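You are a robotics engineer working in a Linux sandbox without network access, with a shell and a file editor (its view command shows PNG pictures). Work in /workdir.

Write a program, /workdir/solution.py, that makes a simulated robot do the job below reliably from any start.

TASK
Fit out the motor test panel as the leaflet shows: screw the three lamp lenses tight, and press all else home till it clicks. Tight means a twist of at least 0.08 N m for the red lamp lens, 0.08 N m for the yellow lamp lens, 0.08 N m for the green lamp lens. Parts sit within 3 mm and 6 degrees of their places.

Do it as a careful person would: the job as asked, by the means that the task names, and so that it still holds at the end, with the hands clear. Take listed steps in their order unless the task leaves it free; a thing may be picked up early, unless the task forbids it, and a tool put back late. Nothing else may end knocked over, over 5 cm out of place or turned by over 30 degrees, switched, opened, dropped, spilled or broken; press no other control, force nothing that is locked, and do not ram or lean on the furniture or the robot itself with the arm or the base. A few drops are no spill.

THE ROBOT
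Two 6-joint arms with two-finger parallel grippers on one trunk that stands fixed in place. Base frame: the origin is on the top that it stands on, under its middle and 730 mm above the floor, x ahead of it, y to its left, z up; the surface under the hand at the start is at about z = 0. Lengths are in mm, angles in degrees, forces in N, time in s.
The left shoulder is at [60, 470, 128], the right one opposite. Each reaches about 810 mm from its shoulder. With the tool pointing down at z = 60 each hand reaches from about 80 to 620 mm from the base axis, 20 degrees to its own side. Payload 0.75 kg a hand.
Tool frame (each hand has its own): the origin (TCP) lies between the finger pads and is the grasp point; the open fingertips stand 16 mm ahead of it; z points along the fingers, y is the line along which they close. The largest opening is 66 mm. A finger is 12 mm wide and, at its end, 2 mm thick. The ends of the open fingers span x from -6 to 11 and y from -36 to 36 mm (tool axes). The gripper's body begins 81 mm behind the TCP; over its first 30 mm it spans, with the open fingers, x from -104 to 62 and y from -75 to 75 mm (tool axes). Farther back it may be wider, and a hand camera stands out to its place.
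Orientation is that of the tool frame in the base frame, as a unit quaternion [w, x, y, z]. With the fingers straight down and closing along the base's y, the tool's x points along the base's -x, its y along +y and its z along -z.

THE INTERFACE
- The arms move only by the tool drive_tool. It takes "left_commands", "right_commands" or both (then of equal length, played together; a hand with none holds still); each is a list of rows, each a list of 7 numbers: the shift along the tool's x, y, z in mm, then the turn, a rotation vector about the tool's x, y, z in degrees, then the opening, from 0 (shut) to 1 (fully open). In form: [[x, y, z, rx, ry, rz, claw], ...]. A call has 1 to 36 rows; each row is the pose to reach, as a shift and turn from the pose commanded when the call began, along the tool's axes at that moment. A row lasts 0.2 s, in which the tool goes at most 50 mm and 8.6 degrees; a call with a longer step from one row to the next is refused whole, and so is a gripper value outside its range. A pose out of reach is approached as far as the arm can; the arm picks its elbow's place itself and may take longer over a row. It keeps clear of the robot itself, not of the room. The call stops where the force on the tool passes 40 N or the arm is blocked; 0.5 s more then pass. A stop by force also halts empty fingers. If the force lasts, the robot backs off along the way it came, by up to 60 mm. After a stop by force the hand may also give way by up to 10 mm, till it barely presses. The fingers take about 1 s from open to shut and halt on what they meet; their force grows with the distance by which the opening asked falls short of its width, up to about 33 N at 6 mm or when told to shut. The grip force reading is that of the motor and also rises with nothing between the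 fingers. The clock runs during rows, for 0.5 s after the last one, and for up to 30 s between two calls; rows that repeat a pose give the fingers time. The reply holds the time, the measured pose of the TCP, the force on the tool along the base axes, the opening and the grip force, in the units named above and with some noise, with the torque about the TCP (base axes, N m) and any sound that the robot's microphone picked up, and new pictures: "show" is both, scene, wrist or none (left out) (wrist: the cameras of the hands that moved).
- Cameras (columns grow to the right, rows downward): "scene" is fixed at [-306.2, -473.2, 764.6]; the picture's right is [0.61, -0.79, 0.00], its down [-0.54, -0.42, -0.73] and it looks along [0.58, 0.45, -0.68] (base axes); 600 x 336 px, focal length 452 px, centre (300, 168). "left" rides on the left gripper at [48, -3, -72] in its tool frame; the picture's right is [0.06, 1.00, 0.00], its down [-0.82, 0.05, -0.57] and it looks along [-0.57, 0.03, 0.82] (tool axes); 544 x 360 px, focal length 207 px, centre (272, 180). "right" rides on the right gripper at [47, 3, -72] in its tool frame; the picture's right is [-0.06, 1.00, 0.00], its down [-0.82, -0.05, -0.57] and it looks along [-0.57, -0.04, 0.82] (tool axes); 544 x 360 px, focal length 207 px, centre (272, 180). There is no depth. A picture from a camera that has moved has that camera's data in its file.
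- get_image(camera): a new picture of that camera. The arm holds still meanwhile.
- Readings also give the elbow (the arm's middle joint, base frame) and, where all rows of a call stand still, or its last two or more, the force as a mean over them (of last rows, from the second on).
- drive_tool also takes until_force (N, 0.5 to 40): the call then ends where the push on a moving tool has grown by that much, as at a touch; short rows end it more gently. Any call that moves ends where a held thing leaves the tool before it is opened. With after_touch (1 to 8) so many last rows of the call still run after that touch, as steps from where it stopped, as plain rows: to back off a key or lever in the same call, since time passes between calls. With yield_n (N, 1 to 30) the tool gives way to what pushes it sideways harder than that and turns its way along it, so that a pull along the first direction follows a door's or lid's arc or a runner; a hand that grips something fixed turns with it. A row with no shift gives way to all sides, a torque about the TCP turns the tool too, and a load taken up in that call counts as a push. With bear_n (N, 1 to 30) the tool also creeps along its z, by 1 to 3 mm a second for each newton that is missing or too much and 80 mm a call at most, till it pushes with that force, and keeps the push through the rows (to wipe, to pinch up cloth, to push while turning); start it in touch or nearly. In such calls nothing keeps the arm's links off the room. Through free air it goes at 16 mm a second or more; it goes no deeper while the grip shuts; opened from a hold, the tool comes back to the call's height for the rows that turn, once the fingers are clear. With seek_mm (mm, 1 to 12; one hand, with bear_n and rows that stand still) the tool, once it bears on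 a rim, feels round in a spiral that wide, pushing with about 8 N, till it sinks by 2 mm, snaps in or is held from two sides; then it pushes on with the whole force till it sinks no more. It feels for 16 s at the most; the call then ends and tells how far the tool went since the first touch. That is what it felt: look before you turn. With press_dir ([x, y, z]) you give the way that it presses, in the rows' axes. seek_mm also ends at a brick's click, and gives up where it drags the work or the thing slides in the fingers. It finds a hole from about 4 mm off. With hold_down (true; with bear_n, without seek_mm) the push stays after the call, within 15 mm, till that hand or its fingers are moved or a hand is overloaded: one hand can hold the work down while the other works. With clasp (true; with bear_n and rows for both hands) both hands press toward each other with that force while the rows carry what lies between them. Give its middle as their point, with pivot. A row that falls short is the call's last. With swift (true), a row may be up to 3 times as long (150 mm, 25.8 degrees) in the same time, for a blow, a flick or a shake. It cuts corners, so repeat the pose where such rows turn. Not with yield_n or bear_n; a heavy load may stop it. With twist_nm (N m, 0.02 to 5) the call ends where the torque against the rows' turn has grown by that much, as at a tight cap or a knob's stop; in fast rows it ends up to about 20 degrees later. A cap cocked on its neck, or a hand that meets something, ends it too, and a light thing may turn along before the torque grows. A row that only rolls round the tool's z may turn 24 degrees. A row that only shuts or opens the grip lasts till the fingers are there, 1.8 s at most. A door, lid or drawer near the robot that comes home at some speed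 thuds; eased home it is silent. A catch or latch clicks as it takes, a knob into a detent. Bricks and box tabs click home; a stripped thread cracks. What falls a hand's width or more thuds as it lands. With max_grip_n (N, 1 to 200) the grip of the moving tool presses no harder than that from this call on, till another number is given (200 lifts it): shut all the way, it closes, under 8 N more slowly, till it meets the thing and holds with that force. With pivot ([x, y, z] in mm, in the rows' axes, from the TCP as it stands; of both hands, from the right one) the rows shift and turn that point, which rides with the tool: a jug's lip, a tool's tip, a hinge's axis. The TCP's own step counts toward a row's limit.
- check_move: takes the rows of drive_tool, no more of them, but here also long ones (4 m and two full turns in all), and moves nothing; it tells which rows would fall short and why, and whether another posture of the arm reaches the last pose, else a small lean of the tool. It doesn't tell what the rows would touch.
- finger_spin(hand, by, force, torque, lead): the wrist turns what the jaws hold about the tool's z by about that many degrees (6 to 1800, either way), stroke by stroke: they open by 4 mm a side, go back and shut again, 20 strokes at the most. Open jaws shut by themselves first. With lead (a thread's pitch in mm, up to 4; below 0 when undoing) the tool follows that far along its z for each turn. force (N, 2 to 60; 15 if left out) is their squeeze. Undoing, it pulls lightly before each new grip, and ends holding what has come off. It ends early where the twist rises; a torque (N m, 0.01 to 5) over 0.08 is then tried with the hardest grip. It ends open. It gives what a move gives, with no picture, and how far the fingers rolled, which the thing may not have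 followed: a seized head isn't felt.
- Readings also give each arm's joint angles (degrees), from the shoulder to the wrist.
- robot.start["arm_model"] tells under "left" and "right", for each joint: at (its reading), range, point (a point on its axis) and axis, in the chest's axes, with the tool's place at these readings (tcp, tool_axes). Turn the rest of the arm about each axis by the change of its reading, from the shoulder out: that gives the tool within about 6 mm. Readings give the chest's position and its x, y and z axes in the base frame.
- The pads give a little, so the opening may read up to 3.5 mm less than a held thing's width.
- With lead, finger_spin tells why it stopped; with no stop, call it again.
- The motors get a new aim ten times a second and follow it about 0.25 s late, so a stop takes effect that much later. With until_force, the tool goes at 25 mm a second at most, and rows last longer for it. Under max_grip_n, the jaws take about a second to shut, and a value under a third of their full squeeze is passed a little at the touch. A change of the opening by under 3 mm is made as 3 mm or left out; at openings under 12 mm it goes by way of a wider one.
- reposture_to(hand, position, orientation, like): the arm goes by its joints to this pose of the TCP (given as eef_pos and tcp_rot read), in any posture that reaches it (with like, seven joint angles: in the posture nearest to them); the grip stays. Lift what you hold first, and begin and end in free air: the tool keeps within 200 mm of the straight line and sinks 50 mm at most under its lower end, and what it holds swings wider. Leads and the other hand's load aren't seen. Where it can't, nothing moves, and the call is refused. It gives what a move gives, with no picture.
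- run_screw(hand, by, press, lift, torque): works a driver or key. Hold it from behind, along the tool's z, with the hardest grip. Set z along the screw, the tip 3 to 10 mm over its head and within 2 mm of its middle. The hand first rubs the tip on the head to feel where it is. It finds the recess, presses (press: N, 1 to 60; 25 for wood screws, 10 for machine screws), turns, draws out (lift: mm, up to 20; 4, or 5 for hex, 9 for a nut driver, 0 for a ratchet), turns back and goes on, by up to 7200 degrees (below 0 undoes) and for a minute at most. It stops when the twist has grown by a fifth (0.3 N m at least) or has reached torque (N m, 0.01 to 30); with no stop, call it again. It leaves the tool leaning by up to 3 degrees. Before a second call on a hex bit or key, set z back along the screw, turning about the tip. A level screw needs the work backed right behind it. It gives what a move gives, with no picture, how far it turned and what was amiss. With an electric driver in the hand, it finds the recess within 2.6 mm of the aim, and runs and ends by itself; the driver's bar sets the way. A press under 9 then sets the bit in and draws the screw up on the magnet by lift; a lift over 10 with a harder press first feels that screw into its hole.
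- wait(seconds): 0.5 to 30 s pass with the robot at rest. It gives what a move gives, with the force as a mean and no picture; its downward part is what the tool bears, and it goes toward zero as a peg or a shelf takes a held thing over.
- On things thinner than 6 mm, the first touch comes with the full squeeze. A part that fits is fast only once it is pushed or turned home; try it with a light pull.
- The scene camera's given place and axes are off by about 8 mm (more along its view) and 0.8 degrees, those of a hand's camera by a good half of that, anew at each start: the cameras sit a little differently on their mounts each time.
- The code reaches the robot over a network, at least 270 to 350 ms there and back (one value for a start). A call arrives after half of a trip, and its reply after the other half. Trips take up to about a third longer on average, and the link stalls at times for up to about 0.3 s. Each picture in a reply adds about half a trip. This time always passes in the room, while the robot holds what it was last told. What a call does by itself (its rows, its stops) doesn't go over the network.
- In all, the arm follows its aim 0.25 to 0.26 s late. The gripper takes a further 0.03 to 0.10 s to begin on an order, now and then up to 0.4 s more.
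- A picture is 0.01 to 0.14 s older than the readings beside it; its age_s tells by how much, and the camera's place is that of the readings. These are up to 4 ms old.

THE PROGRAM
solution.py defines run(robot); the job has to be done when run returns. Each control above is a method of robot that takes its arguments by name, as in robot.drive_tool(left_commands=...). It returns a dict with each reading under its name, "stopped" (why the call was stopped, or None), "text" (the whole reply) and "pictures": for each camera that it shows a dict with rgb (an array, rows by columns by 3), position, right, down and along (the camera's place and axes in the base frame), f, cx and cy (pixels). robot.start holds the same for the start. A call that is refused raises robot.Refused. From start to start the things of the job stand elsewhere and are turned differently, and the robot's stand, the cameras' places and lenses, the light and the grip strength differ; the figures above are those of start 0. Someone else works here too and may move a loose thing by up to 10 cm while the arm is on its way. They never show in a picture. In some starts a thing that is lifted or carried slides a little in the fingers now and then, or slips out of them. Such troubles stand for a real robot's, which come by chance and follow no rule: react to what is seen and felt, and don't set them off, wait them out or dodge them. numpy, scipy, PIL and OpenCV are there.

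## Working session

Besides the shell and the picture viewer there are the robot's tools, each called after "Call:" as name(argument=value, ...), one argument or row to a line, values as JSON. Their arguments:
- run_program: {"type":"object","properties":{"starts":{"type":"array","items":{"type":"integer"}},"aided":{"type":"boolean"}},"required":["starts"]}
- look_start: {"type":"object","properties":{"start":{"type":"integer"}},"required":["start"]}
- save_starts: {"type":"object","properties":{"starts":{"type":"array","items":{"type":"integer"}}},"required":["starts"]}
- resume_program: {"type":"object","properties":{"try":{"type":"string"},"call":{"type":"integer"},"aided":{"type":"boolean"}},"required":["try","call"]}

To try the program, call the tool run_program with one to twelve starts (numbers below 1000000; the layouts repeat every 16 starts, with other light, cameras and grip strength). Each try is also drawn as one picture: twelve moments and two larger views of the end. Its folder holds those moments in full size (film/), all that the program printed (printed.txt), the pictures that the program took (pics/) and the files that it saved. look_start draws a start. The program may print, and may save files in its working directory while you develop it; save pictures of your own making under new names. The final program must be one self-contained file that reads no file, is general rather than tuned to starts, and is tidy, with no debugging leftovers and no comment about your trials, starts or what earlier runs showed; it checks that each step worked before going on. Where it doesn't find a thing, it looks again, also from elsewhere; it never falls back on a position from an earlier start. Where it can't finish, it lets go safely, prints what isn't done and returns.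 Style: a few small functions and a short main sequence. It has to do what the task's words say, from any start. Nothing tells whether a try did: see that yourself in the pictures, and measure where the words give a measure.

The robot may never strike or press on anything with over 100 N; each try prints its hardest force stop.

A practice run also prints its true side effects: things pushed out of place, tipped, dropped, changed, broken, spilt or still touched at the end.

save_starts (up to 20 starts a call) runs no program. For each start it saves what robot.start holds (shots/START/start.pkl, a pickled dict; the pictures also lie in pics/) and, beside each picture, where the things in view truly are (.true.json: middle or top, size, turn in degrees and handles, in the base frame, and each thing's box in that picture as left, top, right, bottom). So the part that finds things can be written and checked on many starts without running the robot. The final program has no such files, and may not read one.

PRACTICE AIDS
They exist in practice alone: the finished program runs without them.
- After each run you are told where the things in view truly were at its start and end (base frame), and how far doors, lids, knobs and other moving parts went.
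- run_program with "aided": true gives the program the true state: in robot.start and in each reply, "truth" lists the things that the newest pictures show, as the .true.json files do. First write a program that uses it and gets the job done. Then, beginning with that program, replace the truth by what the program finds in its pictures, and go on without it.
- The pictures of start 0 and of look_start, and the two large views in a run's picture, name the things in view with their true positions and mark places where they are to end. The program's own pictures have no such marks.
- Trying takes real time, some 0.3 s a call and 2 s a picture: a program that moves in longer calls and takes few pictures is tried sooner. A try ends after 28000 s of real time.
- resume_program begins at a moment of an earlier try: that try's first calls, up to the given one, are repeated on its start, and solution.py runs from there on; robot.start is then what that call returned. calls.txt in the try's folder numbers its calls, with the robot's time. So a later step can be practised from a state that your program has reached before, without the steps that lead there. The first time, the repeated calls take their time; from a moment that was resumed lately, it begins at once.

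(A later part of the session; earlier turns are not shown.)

View /tmp/end_120.png

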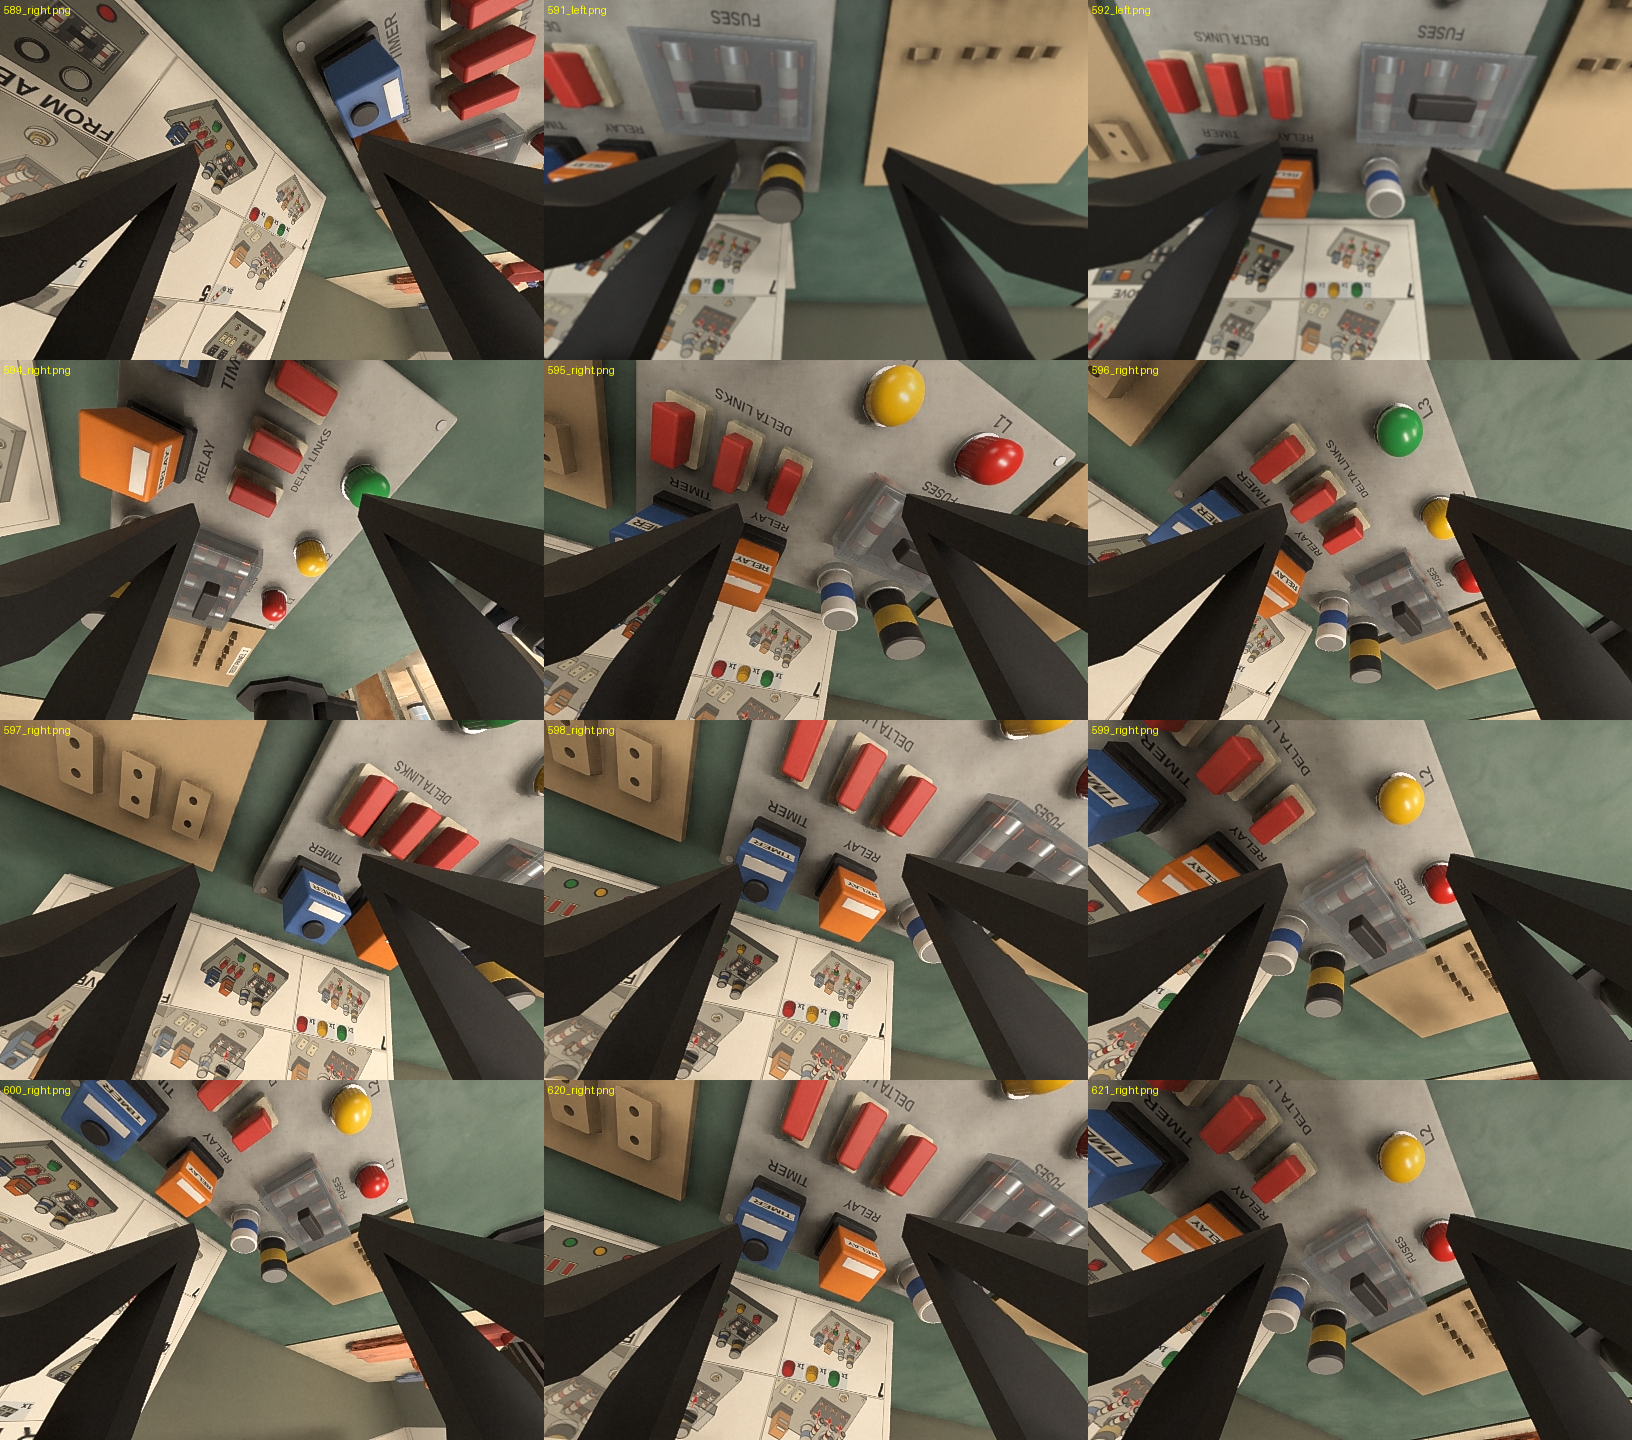

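View /tmp/end_121.png

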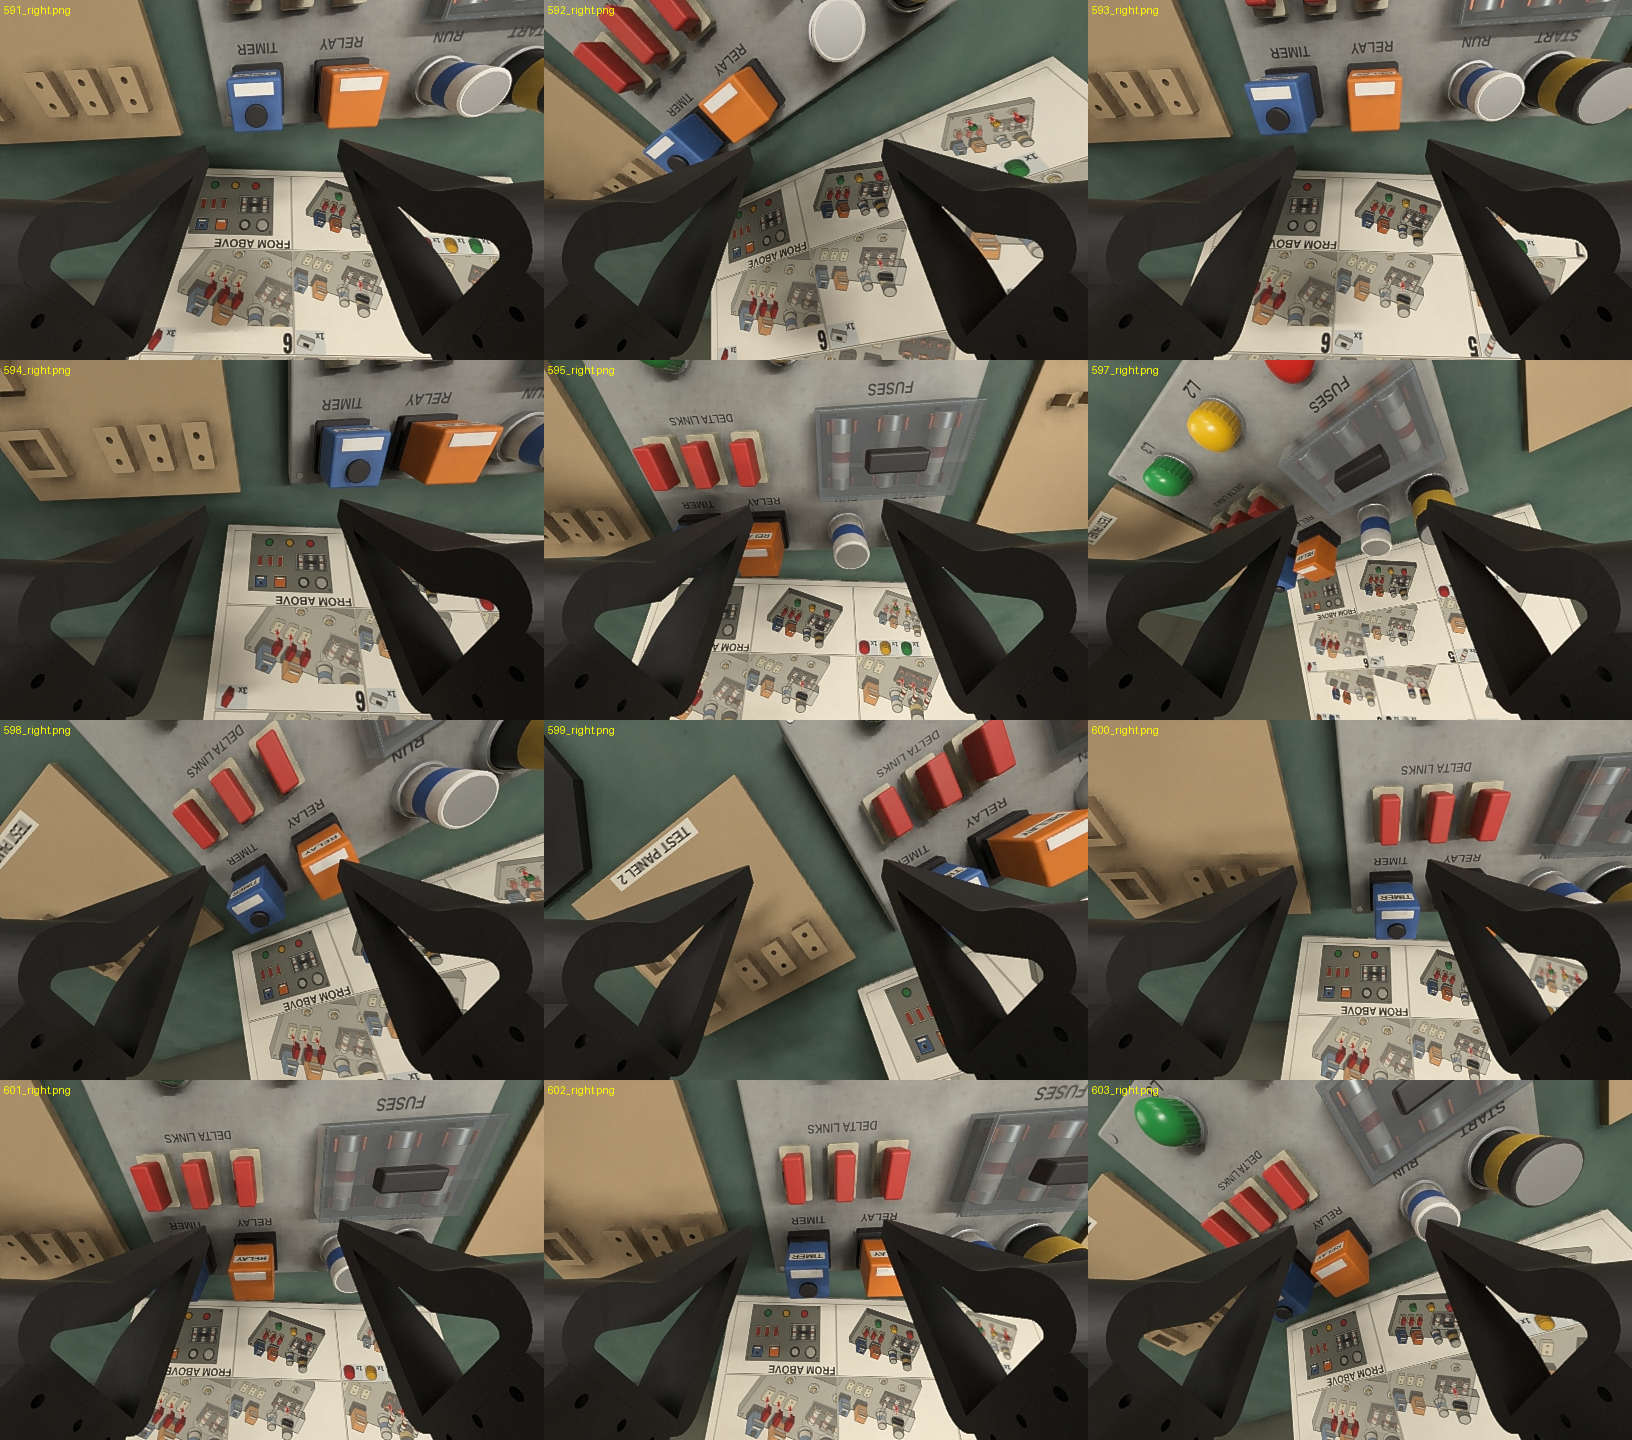

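Call:
run_program(
  starts=[130,131,132,133,134,135,136,137,138,139],
)

```text
start 130: the program ran to its end; ended at 1285 s after 521 calls; force stops 0; side effects: none; picture: runs/019_start130/film.png
truly, at the start (base frame, mm): cartridge fuse middle [191.0, 395.0, 7.0], turned -12.0 degrees; cartridge fuse middle [225.0, 421.0, 16.0], turned 5.0 degrees; cartridge fuse middle [391.0, 301.0, 16.0], turned 11.0 degrees; fuse cover middle [328.0, 425.0, 31.0], turned 108.0 degrees; black capacitor middle [332.0, 238.0, 27.0], turned 16.0 degrees; white capacitor middle [446.0, 445.0, 20.0], turned 54.0 degrees; link plug middle [293.0, -381.0, 7.0], turned -99.0 degrees; link plug middle [211.0, -184.0, 16.0], turned -160.0 degrees; link plug middle [143.0, -208.0, 7.0], turned 163.0 degrees; orange relay middle [420.0, -321.0, 22.0], turned 26.0 degrees; blue timer middle [128.0, -313.0, 17.0], turned -168.0 degrees; red lamp lens middle [270.0, -158.0, 22.0], turned -132.0 degrees; yellow lamp lens middle [415.0, -257.0, 13.0], turned -107.0 degrees; green lamp lens middle [204.0, -376.0, 13.0], turned 58.0 degrees; test panel middle [280.0, 50.0, 26.0], turned -90.0 degrees; relay board middle [285.0, -245.0, 10.0], turned -90.0 degrees
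truly, at the end (base frame, mm): cartridge fuse middle [279.0, 160.0, 48.0], turned 90.0 degrees; cartridge fuse middle [280.0, 124.0, 50.0], turned 90.0 degrees; cartridge fuse middle [280.0, 88.0, 48.0], turned 90.0 degrees; fuse cover middle [280.0, 124.0, 54.0], turned 90.0 degrees; black capacitor middle [352.0, 155.0, 62.0], turned -120.0 degrees; white capacitor middle [352.0, 95.0, 58.0], turned -154.0 degrees; link plug middle [280.0, 15.0, 49.0], turned -90.0 degrees; link plug middle [280.0, -20.0, 49.0], turned -89.0 degrees; link plug middle [280.0, -55.0, 49.0], turned -91.0 degrees; orange relay middle [353.0, 15.0, 62.0], turned -90.0 degrees; blue timer middle [352.0, -50.0, 63.0], turned -90.0 degrees; red lamp lens middle [208.0, 125.0, 50.0], turned -103.0 degrees; yellow lamp lens middle [208.0, 50.0, 50.0], turned -47.0 degrees; green lamp lens middle [208.0, -25.0, 50.0], turned 33.0 degrees; fuse board middle [318.0, 350.0, 12.0], turned -88.0 degrees; relay board middle [282.0, -245.0, 10.0], turned -91.0 degrees
the left hand was stopped: a pose is out of reach; trying again
the left hand was stopped: a pose is out of reach; trying again
All parts are home and the lenses are tight.

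start 131: the program ran to its end; ended at 1359 s after 589 calls; force stops 0; side effects: none; picture: runs/019_start131/film.png
truly, at the start (base frame, mm): cartridge fuse middle [372.0, 208.0, 16.0], turned 2.0 degrees; cartridge fuse middle [270.0, 429.0, 13.0], turned 175.0 degrees; cartridge fuse middle [257.0, 318.0, 16.0], turned 134.0 degrees; fuse cover middle [386.0, 372.0, 31.0], turned -76.0 degrees; black capacitor middle [251.0, 255.0, 27.0], turned -34.0 degrees; white capacitor middle [415.0, 246.0, 24.0], turned 126.0 degrees; link plug middle [277.0, -309.0, 16.0], turned -161.0 degrees; link plug middle [408.0, -328.0, 16.0], turned 58.0 degrees; link plug middle [472.0, -429.0, 7.0], turned -4.0 degrees; orange relay middle [219.0, -258.0, 25.0], turned -174.0 degrees; blue timer middle [345.0, -264.0, 26.0], turned 16.0 degrees; red lamp lens middle [251.0, -383.0, 22.0], turned 168.0 degrees; yellow lamp lens middle [288.0, -241.0, 22.0], turned -141.0 degrees; green lamp lens middle [445.0, -258.0, 22.0], turned -134.0 degrees; test panel middle [330.0, 0.0, 26.0], turned -90.0 degrees; fuse board middle [358.0, 304.0, 12.0], turned -89.0 degrees
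truly, at the end (base frame, mm): cartridge fuse middle [329.0, 37.0, 48.0], turned 90.0 degrees; cartridge fuse middle [328.0, 109.0, 48.0], turned 90.0 degrees; cartridge fuse middle [328.0, 73.0, 49.0], turned 90.0 degrees; fuse cover middle [329.0, 73.0, 54.0], turned -90.0 degrees; black capacitor middle [401.0, 106.0, 63.0], turned 132.0 degrees; white capacitor middle [401.0, 45.0, 58.0], turned 178.0 degrees; link plug middle [330.0, -71.0, 49.0], turned -90.0 degrees; link plug middle [330.0, -106.0, 49.0], turned -90.0 degrees; link plug middle [329.0, -36.0, 49.0], turned -90.0 degrees; orange relay middle [401.0, -35.0, 62.0], turned -90.0 degrees; blue timer middle [402.0, -101.0, 63.0], turned -90.0 degrees; red lamp lens middle [257.0, 74.0, 50.0], turned -177.0 degrees; yellow lamp lens middle [257.0, -1.0, 50.0], turned -84.0 degrees; green lamp lens middle [258.0, -76.0, 50.0], turned -118.0 degrees; relay board middle [341.0, -309.0, 10.0], turned -84.0 degrees; fuse board middle [358.0, 304.0, 12.0], turned -89.0 degrees
the black capacitor has slid in the fingers; trying again
the orange relay has slid in the fingers; trying again
the orange relay does not go in; trying again
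All parts are home and the lenses are tight.

start 132: the program ran to its end; ended at 1424 s after 561 calls; force stops 1, the hardest at 40 N; side effects: none; picture: runs/019_start132/film.png
truly, at the start (base frame, mm): cartridge fuse middle [280.0, 233.0, 16.0], turned 169.0 degrees; cartridge fuse middle [369.0, 354.0, 16.0], turned 82.0 degrees; fuse cover middle [449.0, 265.0, 27.0], turned -106.0 degrees; black capacitor middle [360.0, 269.0, 27.0], turned 134.0 degrees; white capacitor middle [277.0, 483.0, 20.0], turned 98.0 degrees; link plug middle [452.0, -214.0, 12.0], turned -5.0 degrees; link plug middle [224.0, -260.0, 16.0], turned 158.0 degrees; link plug middle [197.0, -153.0, 7.0], turned -31.0 degrees; orange relay middle [288.0, -154.0, 26.0], turned -142.0 degrees; blue timer middle [222.0, -329.0, 26.0], turned 40.0 degrees; red lamp lens middle [319.0, -267.0, 22.0], turned 42.0 degrees; yellow lamp lens middle [278.0, -407.0, 12.0], turned 3.0 degrees; green lamp lens middle [497.0, -311.0, 13.0], turned 76.0 degrees; test panel middle [330.0, 50.0, 26.0], turned -90.0 degrees; relay board middle [322.0, -249.0, 10.0], turned -99.0 degrees; test panel leaflet middle [597.0, -27.0, 133.0], turned -88.0 degrees
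truly, at the end (base frame, mm): cartridge fuse middle [329.0, 88.0, 48.0], turned 90.0 degrees; cartridge fuse middle [329.0, 124.0, 48.0], turned 90.0 degrees; cartridge fuse middle [329.0, 160.0, 48.0], turned -90.0 degrees; fuse cover middle [330.0, 124.0, 54.0], turned -90.0 degrees; black capacitor middle [402.0, 155.0, 62.0], turned 80.0 degrees; white capacitor middle [402.0, 95.0, 58.0], turned -176.0 degrees; link plug middle [330.0, -55.0, 49.0], turned -90.0 degrees; link plug middle [330.0, 15.0, 49.0], turned -90.0 degrees; link plug middle [330.0, -20.0, 49.0], turned -92.0 degrees; orange relay middle [401.0, 15.0, 62.0], turned -90.0 degrees; blue timer middle [402.0, -51.0, 63.0], turned -90.0 degrees; red lamp lens middle [258.0, 125.0, 50.0], turned 73.0 degrees; yellow lamp lens middle [258.0, 50.0, 50.0], turned -35.0 degrees; green lamp lens middle [258.0, -25.0, 50.0], turned 68.0 degrees; fuse board middle [335.0, 345.0, 12.0], turned -90.0 degrees; relay board middle [322.0, -249.0, 10.0], turned -99.0 degrees
the orange relay is not where it was; trying again
All parts are home and the lenses are tight.

start 133: the program ran to its end; ended at 1410 s after 556 calls; force stops 3, the hardest at 40 N; side effects: none; picture: runs/019_start133/film.png
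truly, at the start (base frame, mm): cartridge fuse middle [437.0, 331.0, 7.0], turned 19.0 degrees; cartridge fuse middle [286.0, 445.0, 16.0], turned -31.0 degrees; cartridge fuse middle [240.0, 310.0, 20.0], turned -90.0 degrees; fuse cover middle [380.0, 428.0, 31.0], turned -7.0 degrees; black capacitor middle [308.0, 259.0, 18.0], turned -91.0 degrees; link plug middle [324.0, -269.0, 26.0], turned 98.0 degrees; link plug middle [212.0, -292.0, 16.0], turned -26.0 degrees; link plug middle [417.0, -269.0, 7.0], turned 81.0 degrees; orange relay middle [306.0, -204.0, 26.0], turned 88.0 degrees; blue timer middle [151.0, -223.0, 22.0], turned 175.0 degrees; red lamp lens middle [287.0, -89.0, 22.0], turned -153.0 degrees; yellow lamp lens middle [409.0, -187.0, 17.0], turned 152.0 degrees; green lamp lens middle [276.0, -329.0, 13.0], turned 170.0 degrees; relay board middle [285.0, -195.0, 10.0], turned -90.0 degrees; test panel middle [280.0, 100.0, 26.0], turned -90.0 degrees; fuse board middle [285.0, 395.0, 12.0], turned -90.0 degrees
truly, at the end (base frame, mm): cartridge fuse middle [279.0, 174.0, 49.0], turned -89.0 degrees; cartridge fuse middle [279.0, 210.0, 48.0], turned -90.0 degrees; cartridge fuse middle [280.0, 138.0, 48.0], turned -90.0 degrees; fuse cover middle [280.0, 174.0, 54.0], turned -90.0 degrees; black capacitor middle [352.0, 205.0, 62.0], turned 12.0 degrees; white capacitor middle [352.0, 145.0, 58.0], turned 107.0 degrees; link plug middle [280.0, 65.0, 49.0], turned 90.0 degrees; link plug middle [280.0, 30.0, 49.0], turned -90.0 degrees; link plug middle [280.0, -5.0, 49.0], turned -90.0 degrees; orange relay middle [352.0, 65.0, 61.0], turned -90.0 degrees; blue timer middle [352.0, 0.0, 63.0], turned -90.0 degrees; red lamp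 lens middle [208.0, 175.0, 50.0], turned -168.0 degrees; yellow lamp lens middle [208.0, 100.0, 50.0], turned -126.0 degrees; green lamp lens middle [208.0, 25.0, 50.0], turned 161.0 degrees; fuse board middle [285.0, 395.0, 12.0], turned -90.0 degrees; relay board middle [285.0, -195.0, 10.0], turned -90.0 degrees
All parts are home and the lenses are tight.

start 134: the program ran to its end; ended at 1346 s after 545 calls; force stops 0; side effects: none; picture: runs/019_start134/film.png
truly, at the start (base frame, mm): cartridge fuse middle [214.0, 227.0, 16.0], turned -177.0 degrees; cartridge fuse middle [288.0, 343.0, 16.0], turned 29.0 degrees; cartridge fuse middle [188.0, 287.0, 12.0], turned -105.0 degrees; fuse cover middle [373.0, 412.0, 31.0], turned -58.0 degrees; black capacitor middle [348.0, 190.0, 27.0], turned 39.0 degrees; white capacitor middle [207.0, 360.0, 24.0], turned 52.0 degrees; link plug middle [425.0, -355.0, 7.0], turned 135.0 degrees; link plug middle [306.0, -184.0, 16.0], turned 133.0 degrees; link plug middle [310.0, -312.0, 16.0], turned -139.0 degrees; orange relay middle [224.0, -438.0, 17.0], turned -19.0 degrees; blue timer middle [182.0, -328.0, 26.0], turned 145.0 degrees; red lamp lens middle [409.0, -409.0, 13.0], turned -171.0 degrees; yellow lamp lens middle [316.0, -404.0, 22.0], turned -143.0 degrees; green lamp lens middle [148.0, -150.0, 12.0], turned -17.0 degrees; relay board middle [285.0, -295.0, 10.0], turned -90.0 degrees; test panel middle [280.0, 0.0, 26.0], turned -90.0 degrees
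truly, at the end (base frame, mm): cartridge fuse middle [280.0, 38.0, 48.0], turned 90.0 degrees; cartridge fuse middle [280.0, 110.0, 48.0], turned -90.0 degrees; cartridge fuse middle [280.0, 74.0, 48.0], turned 90.0 degrees; fuse cover middle [280.0, 74.0, 54.0], turned -90.0 degrees; black capacitor middle [352.0, 105.0, 62.0], turned 51.0 degrees; white capacitor middle [352.0, 45.0, 58.0], turned 179.0 degrees; link plug middle [280.0, -70.0, 49.0], turned -90.0 degrees; link plug middle [280.0, -105.0, 49.0], turned -91.0 degrees; link plug middle [280.0, -35.0, 49.0], turned -90.0 degrees; orange relay middle [352.0, -35.0, 61.0], turned -90.0 degrees; blue timer middle [352.0, -100.0, 63.0], turned -90.0 degrees; red lamp lens middle [208.0, 75.0, 50.0], turned -91.0 degrees; yellow lamp lens middle [208.0, 0.0, 50.0], turned -154.0 degrees; green lamp lens middle [208.0, -75.0, 50.0], turned 67.0 degrees; relay board middle [284.0, -295.0, 10.0], turned -90.0 degrees; fuse board middle [317.0, 299.0, 12.0], turned -87.0 degrees
All parts are home and the lenses are tight.

start 135: the program ran to its end; ended at 1271 s after 520 calls; force stops 0; side effects: none; picture: runs/019_start135/film.png
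truly, at the start (base frame, mm): cartridge fuse middle [294.0, 151.0, 7.0], turned -87.0 degrees; cartridge fuse middle [242.0, 277.0, 16.0], turned -95.0 degrees; cartridge fuse middle [211.0, 421.0, 7.0], turned -54.0 degrees; fuse cover middle [315.0, 388.0, 31.0], turned 36.0 degrees; black capacitor middle [170.0, 233.0, 18.0], turned 176.0 degrees; white capacitor middle [546.0, 366.0, 15.0], turned 38.0 degrees; link plug middle [213.0, -240.0, 9.0], turned 178.0 degrees; link plug middle [352.0, -249.0, 16.0], turned -100.0 degrees; link plug middle [420.0, -319.0, 16.0], turned -74.0 degrees; orange relay middle [230.0, -368.0, 26.0], turned -72.0 degrees; blue timer middle [316.0, -371.0, 40.0], turned -94.0 degrees; red lamp lens middle [333.0, -189.0, 22.0], turned 52.0 degrees; yellow lamp lens middle [327.0, -316.0, 22.0], turned 22.0 degrees; green lamp lens middle [304.0, -244.0, 22.0], turned -16.0 degrees; test panel middle [330.0, 0.0, 26.0], turned -90.0 degrees; fuse board middle [335.0, 295.0, 12.0], turned -90.0 degrees
truly, at the end (base frame, mm): cartridge fuse middle [329.0, 110.0, 48.0], turned -90.0 degrees; cartridge fuse middle [329.0, 38.0, 48.0], turned -90.0 degrees; cartridge fuse middle [329.0, 74.0, 49.0], turned -90.0 degrees; fuse cover middle [330.0, 74.0, 54.0], turned -90.0 degrees; black capacitor middle [402.0, 105.0, 62.0], turned -162.0 degrees; white capacitor middle [402.0, 45.0, 58.0], turned 156.0 degrees; link plug middle [330.0, -70.0, 49.0], turned -90.0 degrees; link plug middle [330.0, -105.0, 49.0], turned -90.0 degrees; link plug middle [330.0, -35.0, 49.0], turned -90.0 degrees; orange relay middle [402.0, -35.0, 61.0], turned -90.0 degrees; blue timer middle [402.0, -100.0, 63.0], turned -90.0 degrees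; red lamp lens middle [258.0, 75.0, 50.0], turned 107.0 degrees; yellow lamp lens middle [258.0, 0.0, 50.0], turned 114.0 degrees; relay board middle [330.0, -297.0, 10.0], turned -94.0 degrees; fuse board middle [335.0, 295.0, 12.0], turned -90.0 degrees
All parts are home and the lenses are tight.

start 136: the program ran to its end; ended at 1262 s after 530 calls; force stops 0; side effects: none; picture: runs/019_start136/film.png
truly, at the start (base frame, mm): cartridge fuse middle [175.0, 358.0, 7.0], turned 7.0 degrees; cartridge fuse middle [326.0, 307.0, 16.0], turned 127.0 degrees; fuse cover middle [446.0, 390.0, 29.0], turned -20.0 degrees; black capacitor middle [421.0, 250.0, 27.0], turned -173.0 degrees; white capacitor middle [331.0, 558.0, 15.0], turned -79.0 degrees; link plug middle [430.0, -180.0, 16.0], turned -9.0 degrees; link plug middle [373.0, -272.0, 16.0], turned -126.0 degrees; link plug middle [243.0, -235.0, 16.0], turned 91.0 degrees; orange relay middle [441.0, -324.0, 26.0], turned -4.0 degrees; blue timer middle [301.0, -235.0, 26.0], turned -40.0 degrees; red lamp lens middle [343.0, -118.0, 17.0], turned 171.0 degrees; yellow lamp lens middle [433.0, -262.0, 22.0], turned -61.0 degrees; green lamp lens middle [206.0, -169.0, 13.0], turned 3.0 degrees; relay board middle [335.0, -245.0, 10.0], turned -90.0 degrees; test panel middle [330.0, 50.0, 26.0], turned -90.0 degrees; fuse board middle [320.0, 351.0, 12.0], turned -86.0 degrees
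truly, at the end (base frame, mm): cartridge fuse middle [329.0, 160.0, 48.0], turned -90.0 degrees; cartridge fuse middle [330.0, 124.0, 49.0], turned 95.0 degrees; cartridge fuse middle [329.0, 88.0, 48.0], turned -90.0 degrees; fuse cover middle [330.0, 124.0, 54.0], turned -90.0 degrees; black capacitor middle [402.0, 155.0, 62.0], turned -125.0 degrees; white capacitor middle [402.0, 95.0, 58.0], turned 16.0 degrees; link plug middle [330.0, -20.0, 49.0], turned -91.0 degrees; link plug middle [330.0, -55.0, 49.0], turned -91.0 degrees; link plug middle [330.0, 15.0, 49.0], turned -90.0 degrees; orange relay middle [402.0, 14.0, 62.0], turned -90.0 degrees; blue timer middle [402.0, -50.0, 63.0], turned -90.0 degrees; red lamp lens middle [258.0, 125.0, 50.0], turned 145.0 degrees; yellow lamp lens middle [258.0, 50.0, 50.0], turned 16.0 degrees; green lamp lens middle [258.0, -25.0, 50.0], turned -6.0 degrees; fuse board middle [320.0, 351.0, 12.0], turned -86.0 degrees; relay board middle [335.0, -245.0, 10.0], turned -90.0 degrees
the green lamp lens is not where it was; trying again
All parts are home and the lenses are tight.

start 137: the program ran to its end; ended at 1330 s after 557 calls; force stops 2, the hardest at 40 N; side effects: none; picture: runs/019_start137/film.png
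truly, at the start (base frame, mm): cartridge fuse middle [279.0, 156.0, 16.0], turned 39.0 degrees; cartridge fuse middle [407.0, 222.0, 7.0], turned 178.0 degrees; cartridge fuse middle [179.0, 219.0, 16.0], turned -160.0 degrees; fuse cover middle [341.0, 376.0, 31.0], turned -114.0 degrees; black capacitor middle [171.0, 333.0, 27.0], turned 150.0 degrees; white capacitor middle [319.0, 219.0, 24.0], turned -150.0 degrees; link plug middle [388.0, -211.0, 7.0], turned 95.0 degrees; link plug middle [216.0, -487.0, 12.0], turned -111.0 degrees; link plug middle [341.0, -233.0, 12.0], turned 90.0 degrees; orange relay middle [395.0, -433.0, 26.0], turned 17.0 degrees; blue timer middle [302.0, -499.0, 21.0], turned -68.0 degrees; red lamp lens middle [384.0, -369.0, 22.0], turned -176.0 degrees; yellow lamp lens middle [168.0, -262.0, 17.0], turned -76.0 degrees; green lamp lens middle [330.0, -397.0, 22.0], turned 162.0 degrees; relay board middle [291.0, -358.0, 10.0], turned -90.0 degrees; test panel middle [280.0, -50.0, 26.0], turned -90.0 degrees
truly, at the end (base frame, mm): cartridge fuse middle [279.0, 24.0, 48.0], turned -90.0 degrees; cartridge fuse middle [279.0, 60.0, 48.0], turned 90.0 degrees; cartridge fuse middle [279.0, -12.0, 48.0], turned 90.0 degrees; fuse cover middle [280.0, 24.0, 54.0], turned 90.0 degrees; black capacitor middle [352.0, 55.0, 62.0], turned 74.0 degrees; white capacitor middle [352.0, -5.0, 58.0], turned -177.0 degrees; link plug middle [280.0, -85.0, 49.0], turned -92.0 degrees; link plug middle [280.0, -120.0, 49.0], turned -91.0 degrees; link plug middle [280.0, -155.0, 49.0], turned -90.0 degrees; orange relay middle [352.0, -85.0, 61.0], turned -90.0 degrees; blue timer middle [352.0, -150.0, 63.0], turned -90.0 degrees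; red lamp lens middle [208.0, 25.0, 50.0], turned -106.0 degrees; yellow lamp lens middle [208.0, -50.0, 50.0], turned 146.0 degrees; green lamp lens middle [208.0, -125.0, 50.0], turned -149.0 degrees; relay board middle [289.0, -358.0, 10.0], turned -90.0 degrees; fuse board middle [276.0, 262.0, 12.0], turned -88.0 degrees
All parts are home and the lenses are tight.

start 138: the program ran to its end; ended at 1438 s after 586 calls; force stops 3, the hardest at 40 N; side effects: none; picture: runs/019_start138/film.png
truly, at the start (base frame, mm): cartridge fuse middle [253.0, 438.0, 16.0], turned -95.0 degrees; cartridge fuse middle [219.0, 505.0, 16.0], turned -169.0 degrees; cartridge fuse middle [435.0, 574.0, 7.0], turned 32.0 degrees; fuse cover middle [355.0, 511.0, 31.0], turned -65.0 degrees; black capacitor middle [394.0, 363.0, 27.0], turned 158.0 degrees; white capacitor middle [197.0, 645.0, 15.0], turned -46.0 degrees; link plug middle [365.0, -259.0, 16.0], turned -105.0 degrees; link plug middle [324.0, -94.0, 16.0], turned 168.0 degrees; link plug middle [430.0, -135.0, 16.0], turned -61.0 degrees; orange relay middle [250.0, -215.0, 26.0], turned 2.0 degrees; blue timer middle [475.0, -192.0, 17.0], turned -109.0 degrees; red lamp lens middle [403.0, -15.0, 17.0], turned -89.0 degrees; yellow lamp lens middle [517.0, -40.0, 13.0], turned 96.0 degrees; fuse board middle [315.0, 457.0, 12.0], turned -86.0 degrees; relay board middle [335.0, -145.0, 10.0], turned -90.0 degrees; test panel middle [330.0, 150.0, 26.0], turned -90.0 degrees
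truly, at the end (base frame, mm): cartridge fuse middle [329.0, 188.0, 48.0], turned -90.0 degrees; fuse cover middle [330.0, 224.0, 54.0], turned -90.0 degrees; link plug middle [330.0, 45.0, 49.0], turned -91.0 degrees; link plug middle [330.0, 80.0, 49.0], turned -90.0 degrees; link plug middle [330.0, 115.0, 49.0], turned 90.0 degrees; orange relay middle [402.0, 115.0, 61.0], turned -90.0 degrees; blue timer middle [401.0, 49.0, 63.0], turned -90.0 degrees; red lamp lens middle [258.0, 225.0, 50.0], turned 139.0 degrees; yellow lamp lens middle [258.0, 150.0, 50.0], turned -2.0 degrees; green lamp lens middle [258.0, 75.0, 50.0], turned 151.0 degrees; fuse board middle [315.0, 457.0, 12.0], turned -86.0 degrees; test panel middle [330.0, 150.0, 26.0], turned -90.0 degrees; relay board middle [335.0, -145.0, 10.0], turned -90.0 degrees; test panel leaflet middle [586.0, 213.0, 133.0], turned -90.0 degrees
the left hand was stopped: stopped in row 5 (left hand): the held thing left the tool; the commanded pose is now the measured one; trying again
All parts are home and the lenses are tight.

start 139: the program ran to its end; ended at 1297 s after 529 calls; force stops 0; side effects: none; picture: runs/019_start139/film.png
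truly, at the start (base frame, mm): cartridge fuse middle [288.0, 499.0, 7.0], turned -49.0 degrees; cartridge fuse middle [344.0, 398.0, 16.0], turned 176.0 degrees; cartridge fuse middle [233.0, 250.0, 16.0], turned 20.0 degrees; fuse cover middle [459.0, 408.0, 29.0], turned -139.0 degrees; black capacitor middle [514.0, 266.0, 18.0], turned 158.0 degrees; white capacitor middle [252.0, 429.0, 24.0], turned -1.0 degrees; link plug middle [338.0, -154.0, 16.0], turned 132.0 degrees; link plug middle [265.0, -372.0, 9.0], turned -90.0 degrees; link plug middle [310.0, -120.0, 9.0], turned 87.0 degrees; orange relay middle [255.0, -291.0, 26.0], turned -13.0 degrees; blue timer middle [435.0, -290.0, 26.0], turned -56.0 degrees; red lamp lens middle [254.0, -113.0, 13.0], turned 179.0 degrees; green lamp lens middle [146.0, -172.0, 13.0], turned 106.0 degrees; test panel middle [330.0, 50.0, 26.0], turned -90.0 degrees; relay board middle [335.0, -245.0, 10.0], turned -90.0 degrees; fuse board middle [329.0, 341.0, 12.0], turned -93.0 degrees
truly, at the end (base frame, mm): cartridge fuse middle [330.0, 88.0, 48.0], turned -90.0 degrees; cartridge fuse middle [330.0, 124.0, 48.0], turned 90.0 degrees; cartridge fuse middle [330.0, 160.0, 48.0], turned -90.0 degrees; fuse cover middle [330.0, 124.0, 54.0], turned 90.0 degrees; black capacitor middle [402.0, 156.0, 63.0], turned -40.0 degrees; white capacitor middle [402.0, 95.0, 58.0], turned -177.0 degrees; link plug middle [330.0, -55.0, 49.0], turned -91.0 degrees; link plug middle [330.0, -20.0, 49.0], turned -91.0 degrees; link plug middle [330.0, 15.0, 49.0], turned -90.0 degrees; orange relay middle [402.0, 15.0, 61.0], turned -90.0 degrees; blue timer middle [402.0, -50.0, 63.0], turned -90.0 degrees; red lamp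 lens middle [258.0, 125.0, 50.0], turned 142.0 degrees; yellow lamp lens middle [258.0, 50.0, 50.0], turned -61.0 degrees; green lamp lens middle [258.0, -25.0, 50.0], turned 125.0 degrees; fuse board middle [329.0, 341.0, 12.0], turned -93.0 degrees; relay board middle [335.0, -245.0, 10.0], turned -90.0 degrees
All parts are home and the lenses are tight.
```

```bash
cd /workdir; ls src; wc -l src/*; grep -n "click" solution.py | head -40; head -5 runs/019_start130/calls.txt
```

```text
a_geom.py
b_kin.py
c_shape.py
d_parts.py
e_fit.py
f_hand.py
g_find.py
h_world.py
i_space.py
j_plan.py
k_look.py
l_handle.py
m_seat.py
n_main.py
y_rec.py
   76 src/a_geom.py
   61 src/b_kin.py
   79 src/c_shape.py
  154 src/d_parts.py
  167 src/e_fit.py
  201 src/f_hand.py
   78 src/g_find.py
  143 src/h_world.py
  121 src/i_space.py
  118 src/j_plan.py
  188 src/k_look.py
  163 src/l_handle.py
  116 src/m_seat.py
  133 src/n_main.py
  103 src/y_rec.py
 1901 total
568:        self.claw, self.load, self.clicked, self.shunned, self.other = 1.0, None, False, [], None
581:        self.clicked = (self.clicked or 'snap' in heard or 'click' in heard) and 'pop' not in heard
1540:def push_till_click(hand, tool, through):
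1542:        if hand.clicked or hand.push(tool, force, through, circle):
1548:    """Lower the held part onto its seat, feel for the way in, and push till it clicks."""
1550:    above, hand.clicked = shifted(tool, (part.kind.entry + 4) * Z), False
1557:        if hand.clicked or part.kind in LENSES or hand.T[2, 3] < tool[2, 3] + part.kind.entry - 2.5:
1565:        push_till_click(hand, tool, through)
1567:    if hand.clicked and part.kind not in LENSES:
1588:    """Press a part that stands in its socket with both fingertips, till it clicks. One that was home before needs no
1589:    second click, and is pressed only if it no longer sits low and straight."""
1593:        hand.clicked = False
1594:        push_till_click(hand, tool, top)
1597:        if not hand.clicked and min(height, over_seat(bench, part, seat, look_at(bench, part.middle))[0]) > allowed:
1599:            raise Trouble(f'the {part.kind.name} does not click home')
1 0.9 s reposture_to
2 3.4 s drive_tool
3 5.8 s drive_tool
4 8.2 s drive_tool
5 10.9 s drive_tool
```

```bash
cd /workdir; cat src/m_seat.py src/n_main.py
```

```text
# ---------------------------------------------------------------- pushing and screwing home
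PUSHES = [(10, 0), (14, 0), (18, 0), (22, 0), (16, 2.5), (27, 0), (32, 0)]  # force, and how wide to waggle under it
HOME_WITHIN, STRAIGHT_WITHIN = 1.5, 2.5
THREAD, STROKE, TURNING_SQUEEZE, TIGHT = 1080, 310, 15, 0.16


def push_till_click(hand, tool, through):
    for force, circle in PUSHES:
        if hand.clicked or hand.push(tool, force, through, circle):
            break
        note('push', force, pose_gap(tool, hand.T), hand.force)
    hand.push(tool, 0)


def insert(hand, tool, gap):
    """Lower the held part onto its seat, feel for the way in, and push till it clicks."""
    part, through = hand.load.part, apply(tool, hand.load.T[:3, 3])
    above, hand.clicked = shifted(tool, (part.kind.entry + 4) * Z), False
    hand.line(above)
    hand.settle(above, 0.7)
    note('above', pose_gap(tool, hand.T), hand.force)
    hand.line(shifted(above, -8 * Z), 15)
    for circle in (0, 1.5, 3, 4.5):
        if hand.push(tool, 5, through, circle):
            raise Trouble(f'the {part.kind.name} was stopped over its seat')
        note('feel', circle, pose_gap(tool, hand.T), hand.force)
        if hand.clicked or part.kind in LENSES or hand.T[2, 3] < tool[2, 3] + part.kind.entry - 2.5:
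            break
    else:
        hand.load.tries_left = 0
        raise Trouble(f'the {part.kind.name} does not go in')
    if part.kind in LENSES:
        hand.push(tool, 0)
    else:
        push_till_click(hand, tool, through)
    let_go(hand, gap, 'placed')
    if hand.clicked and part.kind not in LENSES:
        part.state = 'home'


def over_seat(bench, part, seat, views):
    """How far a part stands proud of its seat, and how far askew. One that does not stand in it at all is loose again."""
    for view in views[-1:]:
        check_panel(bench, view)
    T, others, views = bench.panel.T @ seat, bench.things(part), [view.hand.renewed(view) for view in views]
    found = best_fit(fit_part(part.kind, shifted(T, z * Z), views, others, (2, 2, 4, 4, 4, 4)) for z in (0, part.kind.entry))
    note('over seat', part.kind.name, found.match, found.count, found.T[:3, 3] - T[:3, 3], angle(found.T[:3, 2], T[:3, 2]), views=views, things=[Thing(part.shape, found.T)])
    part.T = found.T
    if found.match < 0.3 or not stands_in(part, T):
        part.state = 'loose'
        if part.kind is FUSE:  # next time, aim a little toward the end that went down
            part.nudge = np.clip(part.nudge - np.sign(found.T[2, 2]) * found.T[:3, 2] * (0.9, 0.9, 0), -2, 2)
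        raise Trouble(f'the {part.kind.name} is not in its socket')
    part.T = shifted(T, (found.T[2, 3] - T[2, 3]) * Z)
    return found.T[2, 3] - T[2, 3], angle(found.T[:3, 2], T[:3, 2])


def press_home(bench, part, seat):
    """Press a part that stands in its socket with both fingertips, till it clicks. One that was home before needs no
    second click, and is pressed only if it no longer sits low and straight."""
    height, tilt = over_seat(bench, part, seat, look_at(bench, part.middle))
    if not part.was_home or height > HOME_WITHIN + 0.7 or tilt > STRAIGHT_WITHIN:
        note('PRESS', part.kind.name, part.was_home)
        hand, tool, top = touch_top(bench, part)
        hand.clicked = False
        push_till_click(hand, tool, top)
        hand.line(shifted(hand.T, HOVER * Z))
        allowed = HOME_WITHIN + 1.5 * part.was_home
        if not hand.clicked and min(height, over_seat(bench, part, seat, look_at(bench, part.middle))[0]) > allowed:
            part.state = 'loose'
            raise Trouble(f'the {part.kind.name} does not click home')
    part.state = 'home'


def turn_stroke(hand, part, tool, gap):
    """Grip a lens and turn it as far as the wrist goes. Returns whether it came tight. The grip slips before the thread
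    can strip, but slipping fingers roll off the lens, so the end of the thread is felt for in small steps."""
    hand.set_gap(0, TURNING_SQUEEZE)
    start, turned, resisted = hand.T, 0, 0
    hand.push(tool, 4)
    while turned < STROKE and resisted < 3 and hand.holds(part.kind.widths[0] + 1) and np.linalg.norm(pose_gap(start, hand.T)[:2]) < 3.5:
        by = 4 if resisted else min(np.clip(THREAD - 30 - part.turned, 8, 78), STROKE - turned)
        twist = hand.roll(by)
        turned, part.turned, resisted = turned + by, part.turned + by, resisted + (twist > TIGHT)
        note('turn', part.turned, twist, pose_gap(start, hand.T)[:3], hand.force, hand.reply[hand.name + '_torque'][2], hand.gap)
    if turned < STROKE:
        part.turned = max(part.turned, THREAD)
    note('stroke', resisted)
    hand.push(tool @ pose(rot(-hand.side * (hand.q - hand.joints(tool))[5] * Z)), 0)
    hand.set_gap(gap)
    if resisted < 3:
        hand.roll(-turned, 23)
        hand.settle(tool, 1.2, 2)
    return resisted == 3


def screw_home(bench, part, seat):
    """Screw a lens that stands on its neck down till it is tight, with the hand's own axis on the lamp's."""
    place = (bench.panel.T @ seat)[:3, 3] + 22 * Z
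    hand, tool, gap = easiest(bench, part, [pointing_down(place, yaw) for yaw in range(0, 360, 90)], part.kind.widths[0])
    tool = tool @ pose(rot((-STROKE / 2 + hand.side * hand.joints(tool)[5]) * Z))
    over_seat(bench, part, seat, [look_from(bench, hand, shifted(tool, HOVER * Z), gap)])
    tool[:2, 3] = (bench.panel.T @ seat)[:2, 3]
    hand.line(shifted(tool, 25 * Z))
    hand.line(tool, 60)
    hand.settle(tool, 0.9)
    tight = any(turn_stroke(hand, part, tool, gap) for _ in range(6))
    hand.line(shifted(hand.T, HOVER * Z))
    if over_seat(bench, part, seat, look_at(bench, part.middle))[0] > 2.4:
        part.state = 'loose'
        raise Trouble(f'the {part.kind.name} has not taken the thread')
    if not tight:
        raise Trouble(f'the {part.kind.name} is not tight yet')
    part.state = 'home'


# ---------------------------------------------------------------- the job
def make_room(bench, part, seat):
    """Free a hemmed-in part: move the neighbour that is in the way, or else the part itself."""
    for other in sorted(bench.standing(part), key=lambda other: np.linalg.norm(other.middle - part.middle))[:3]:
        if other.state == 'loose' and np.isfinite(Plan(bench, part, seat, other).take()[0]):
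            locate(bench, other)
            cost, *way = Plan(bench, other, None).take()
            if np.isfinite(cost):
                note('MOVE NEIGHBOUR', other.kind.name)
                pick(bench, other, *way)
                return deliver(bench, other, None)
    note('DRAG')
    drag_clear(bench, part)


def take_up(bench, part, seat):
    """Get a loose part into a hand, in a grip with which it can go on."""
    locate(bench, part)
    if found_in_seat(bench, part, seat, HOME_WITHIN + 1.5 * part.was_home):
        part.state = 'placed'
        return
    cost, *way = Plan(bench, part, seat).take()
    note('take', cost, way[0].name, way[1][:3, 3], angle(way[1][:3, 2], -Z), way[2], way[3])
    if np.isfinite(cost):
        pick(bench, part, *way)
    else:
        make_room(bench, part, seat)


def deliver(bench, part, seat):
    """Take a held part to its seat, or else to a place from which a better grip can be had."""
    hand = next(hand for hand in bench.hands if hand.load)
    cost, to_seat, tool, gap = Plan(bench, part, seat if hand.load.tries_left > 0 else None).put(hand)
    note('deliver', cost, to_seat, tool[:3, 3], angle(tool[:3, 2], -Z), gap)
    hand.load.tries_left -= 1
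    goal = inv(bench.panel.T) @ tool @ hand.load.T
    view = look_from(bench, hand, shifted(tool, HOVER * Z), None)
    if not look_in_hand(hand, view) and to_seat:
        hand.load.tries_left = 0
        raise Trouble(f'the {part.kind.name} is askew in the fingers')
    if to_seat:
        check_panel(bench, view)
    now = shifted(bench.panel.T @ goal @ inv(hand.load.T), part.nudge)
    if np.linalg.norm(pose_gap(tool, now)) > 9:
        raise Trouble(f'the {part.kind.name} has slid in the fingers')
    (insert if to_seat else put_down)(hand, now, gap)
    if cost == PUT_BACK_COST:
        raise Trouble(f'the {part.kind.name} could only be put back')


def recover(bench):
    """After a setback: see what the hands still hold, and lift them out of what they are among."""
    for hand in bench.hands:
        hand.read(hand.robot.wait(seconds=0.5))
        hand.shunned.append(hand.goal)
        if hand.load and hand.gap < min(hand.load.width - 5, 9):
            hand.load.part.T, hand.load.part.state, hand.load = hand.T @ hand.load.T, 'lost', None
        elif hand.load and not hand.holds(hand.load.width):
            hand.load.width = hand.gap + 1
        if not hand.load and not hand.claw:
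            hand.set_gap(max(hand.gap + 10, 24))
        if Space(bench.things()).free_room(hand, hand.q[None], hand.gap)[0] < 10:
            with contextlib.suppress(Trouble):
                hand.line(shifted(hand.T, HOVER * Z), 60)


def next_part(bench, kind, seat):
    """The part to go on with: one that is in a hand, unaccounted for or on the panel, or else the one of this kind that lies best."""
    def rank(part):
        if part.state != 'loose':
            return URGENCY.index(part.state),
        cost = min(Plan(bench, part, seat).take()[0], 20)
        return URGENCY.index(part.state), not is_over(bench.panel, part.middle), part.setbacks + cost / 10

    held = [part for part in bench.parts if part.state == 'held']
    parts = held or [part for part in bench.parts if part.kind is kind and part.state != 'home']
    return min(parts, key=rank) if len(parts) > 1 else parts[0]


def fit_out(bench, kind, seat):
    """Get a part of this kind home in a seat, through changes of grip and setbacks."""
    steps = {'lost': seek, 'loose': take_up, 'held': deliver, 'placed': screw_home if kind in LENSES else press_home}
    for _ in range(32):
        part = next_part(bench, kind, seat)
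        try:
            steps[part.state](bench, part, seat if part.kind is kind else None)
        except (Trouble, bench.robot.Refused) as trouble:
            print(f'{trouble}; trying again')
            note('TROUBLE', trouble)
            part.setbacks += 1
            recover(bench)
        if part.state == 'home':
            note('HOME', kind.name)
            part.T, part.was_home = bench.panel.T @ seat, True
            return
    raise Trouble(f'giving up on the {kind.name}')


def check_over(bench):
    """Look again at the parts that stand in the open, past which the hands have been working since."""
    for part in bench.parts:
        if part.kind not in (FUSE, *LENSES):
            part.state = 'placed'
            fit_out(bench, part.kind, inv(bench.panel.T) @ part.T)


def hands_off(bench):
    """Put down what is still held, and leave both hands open and clear."""
    for hand in bench.hands:
        for _ in range(3):
            try:
                recover(bench)
                if hand.load:
                    deliver(bench, hand.load.part, None)
                park(bench, hand)
                break
            except (Trouble, bench.robot.Refused) as trouble:
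                print(trouble)


def run(robot):
    bench = Bench(robot)
    try:
        survey(bench)
        for kind in LEAFLET_ORDER:
            for seat in kind.seats:
                fit_out(bench, kind, seat)
        check_over(bench)
    except (Trouble, robot.Refused) as trouble:
        print(trouble)
    hands_off(bench)
    left = [part.kind.name for part in bench.parts if part.state != 'home']
    print('Not done: ' + ', '.join(left) if left else 'All parts are home and the lenses are tight.')
```

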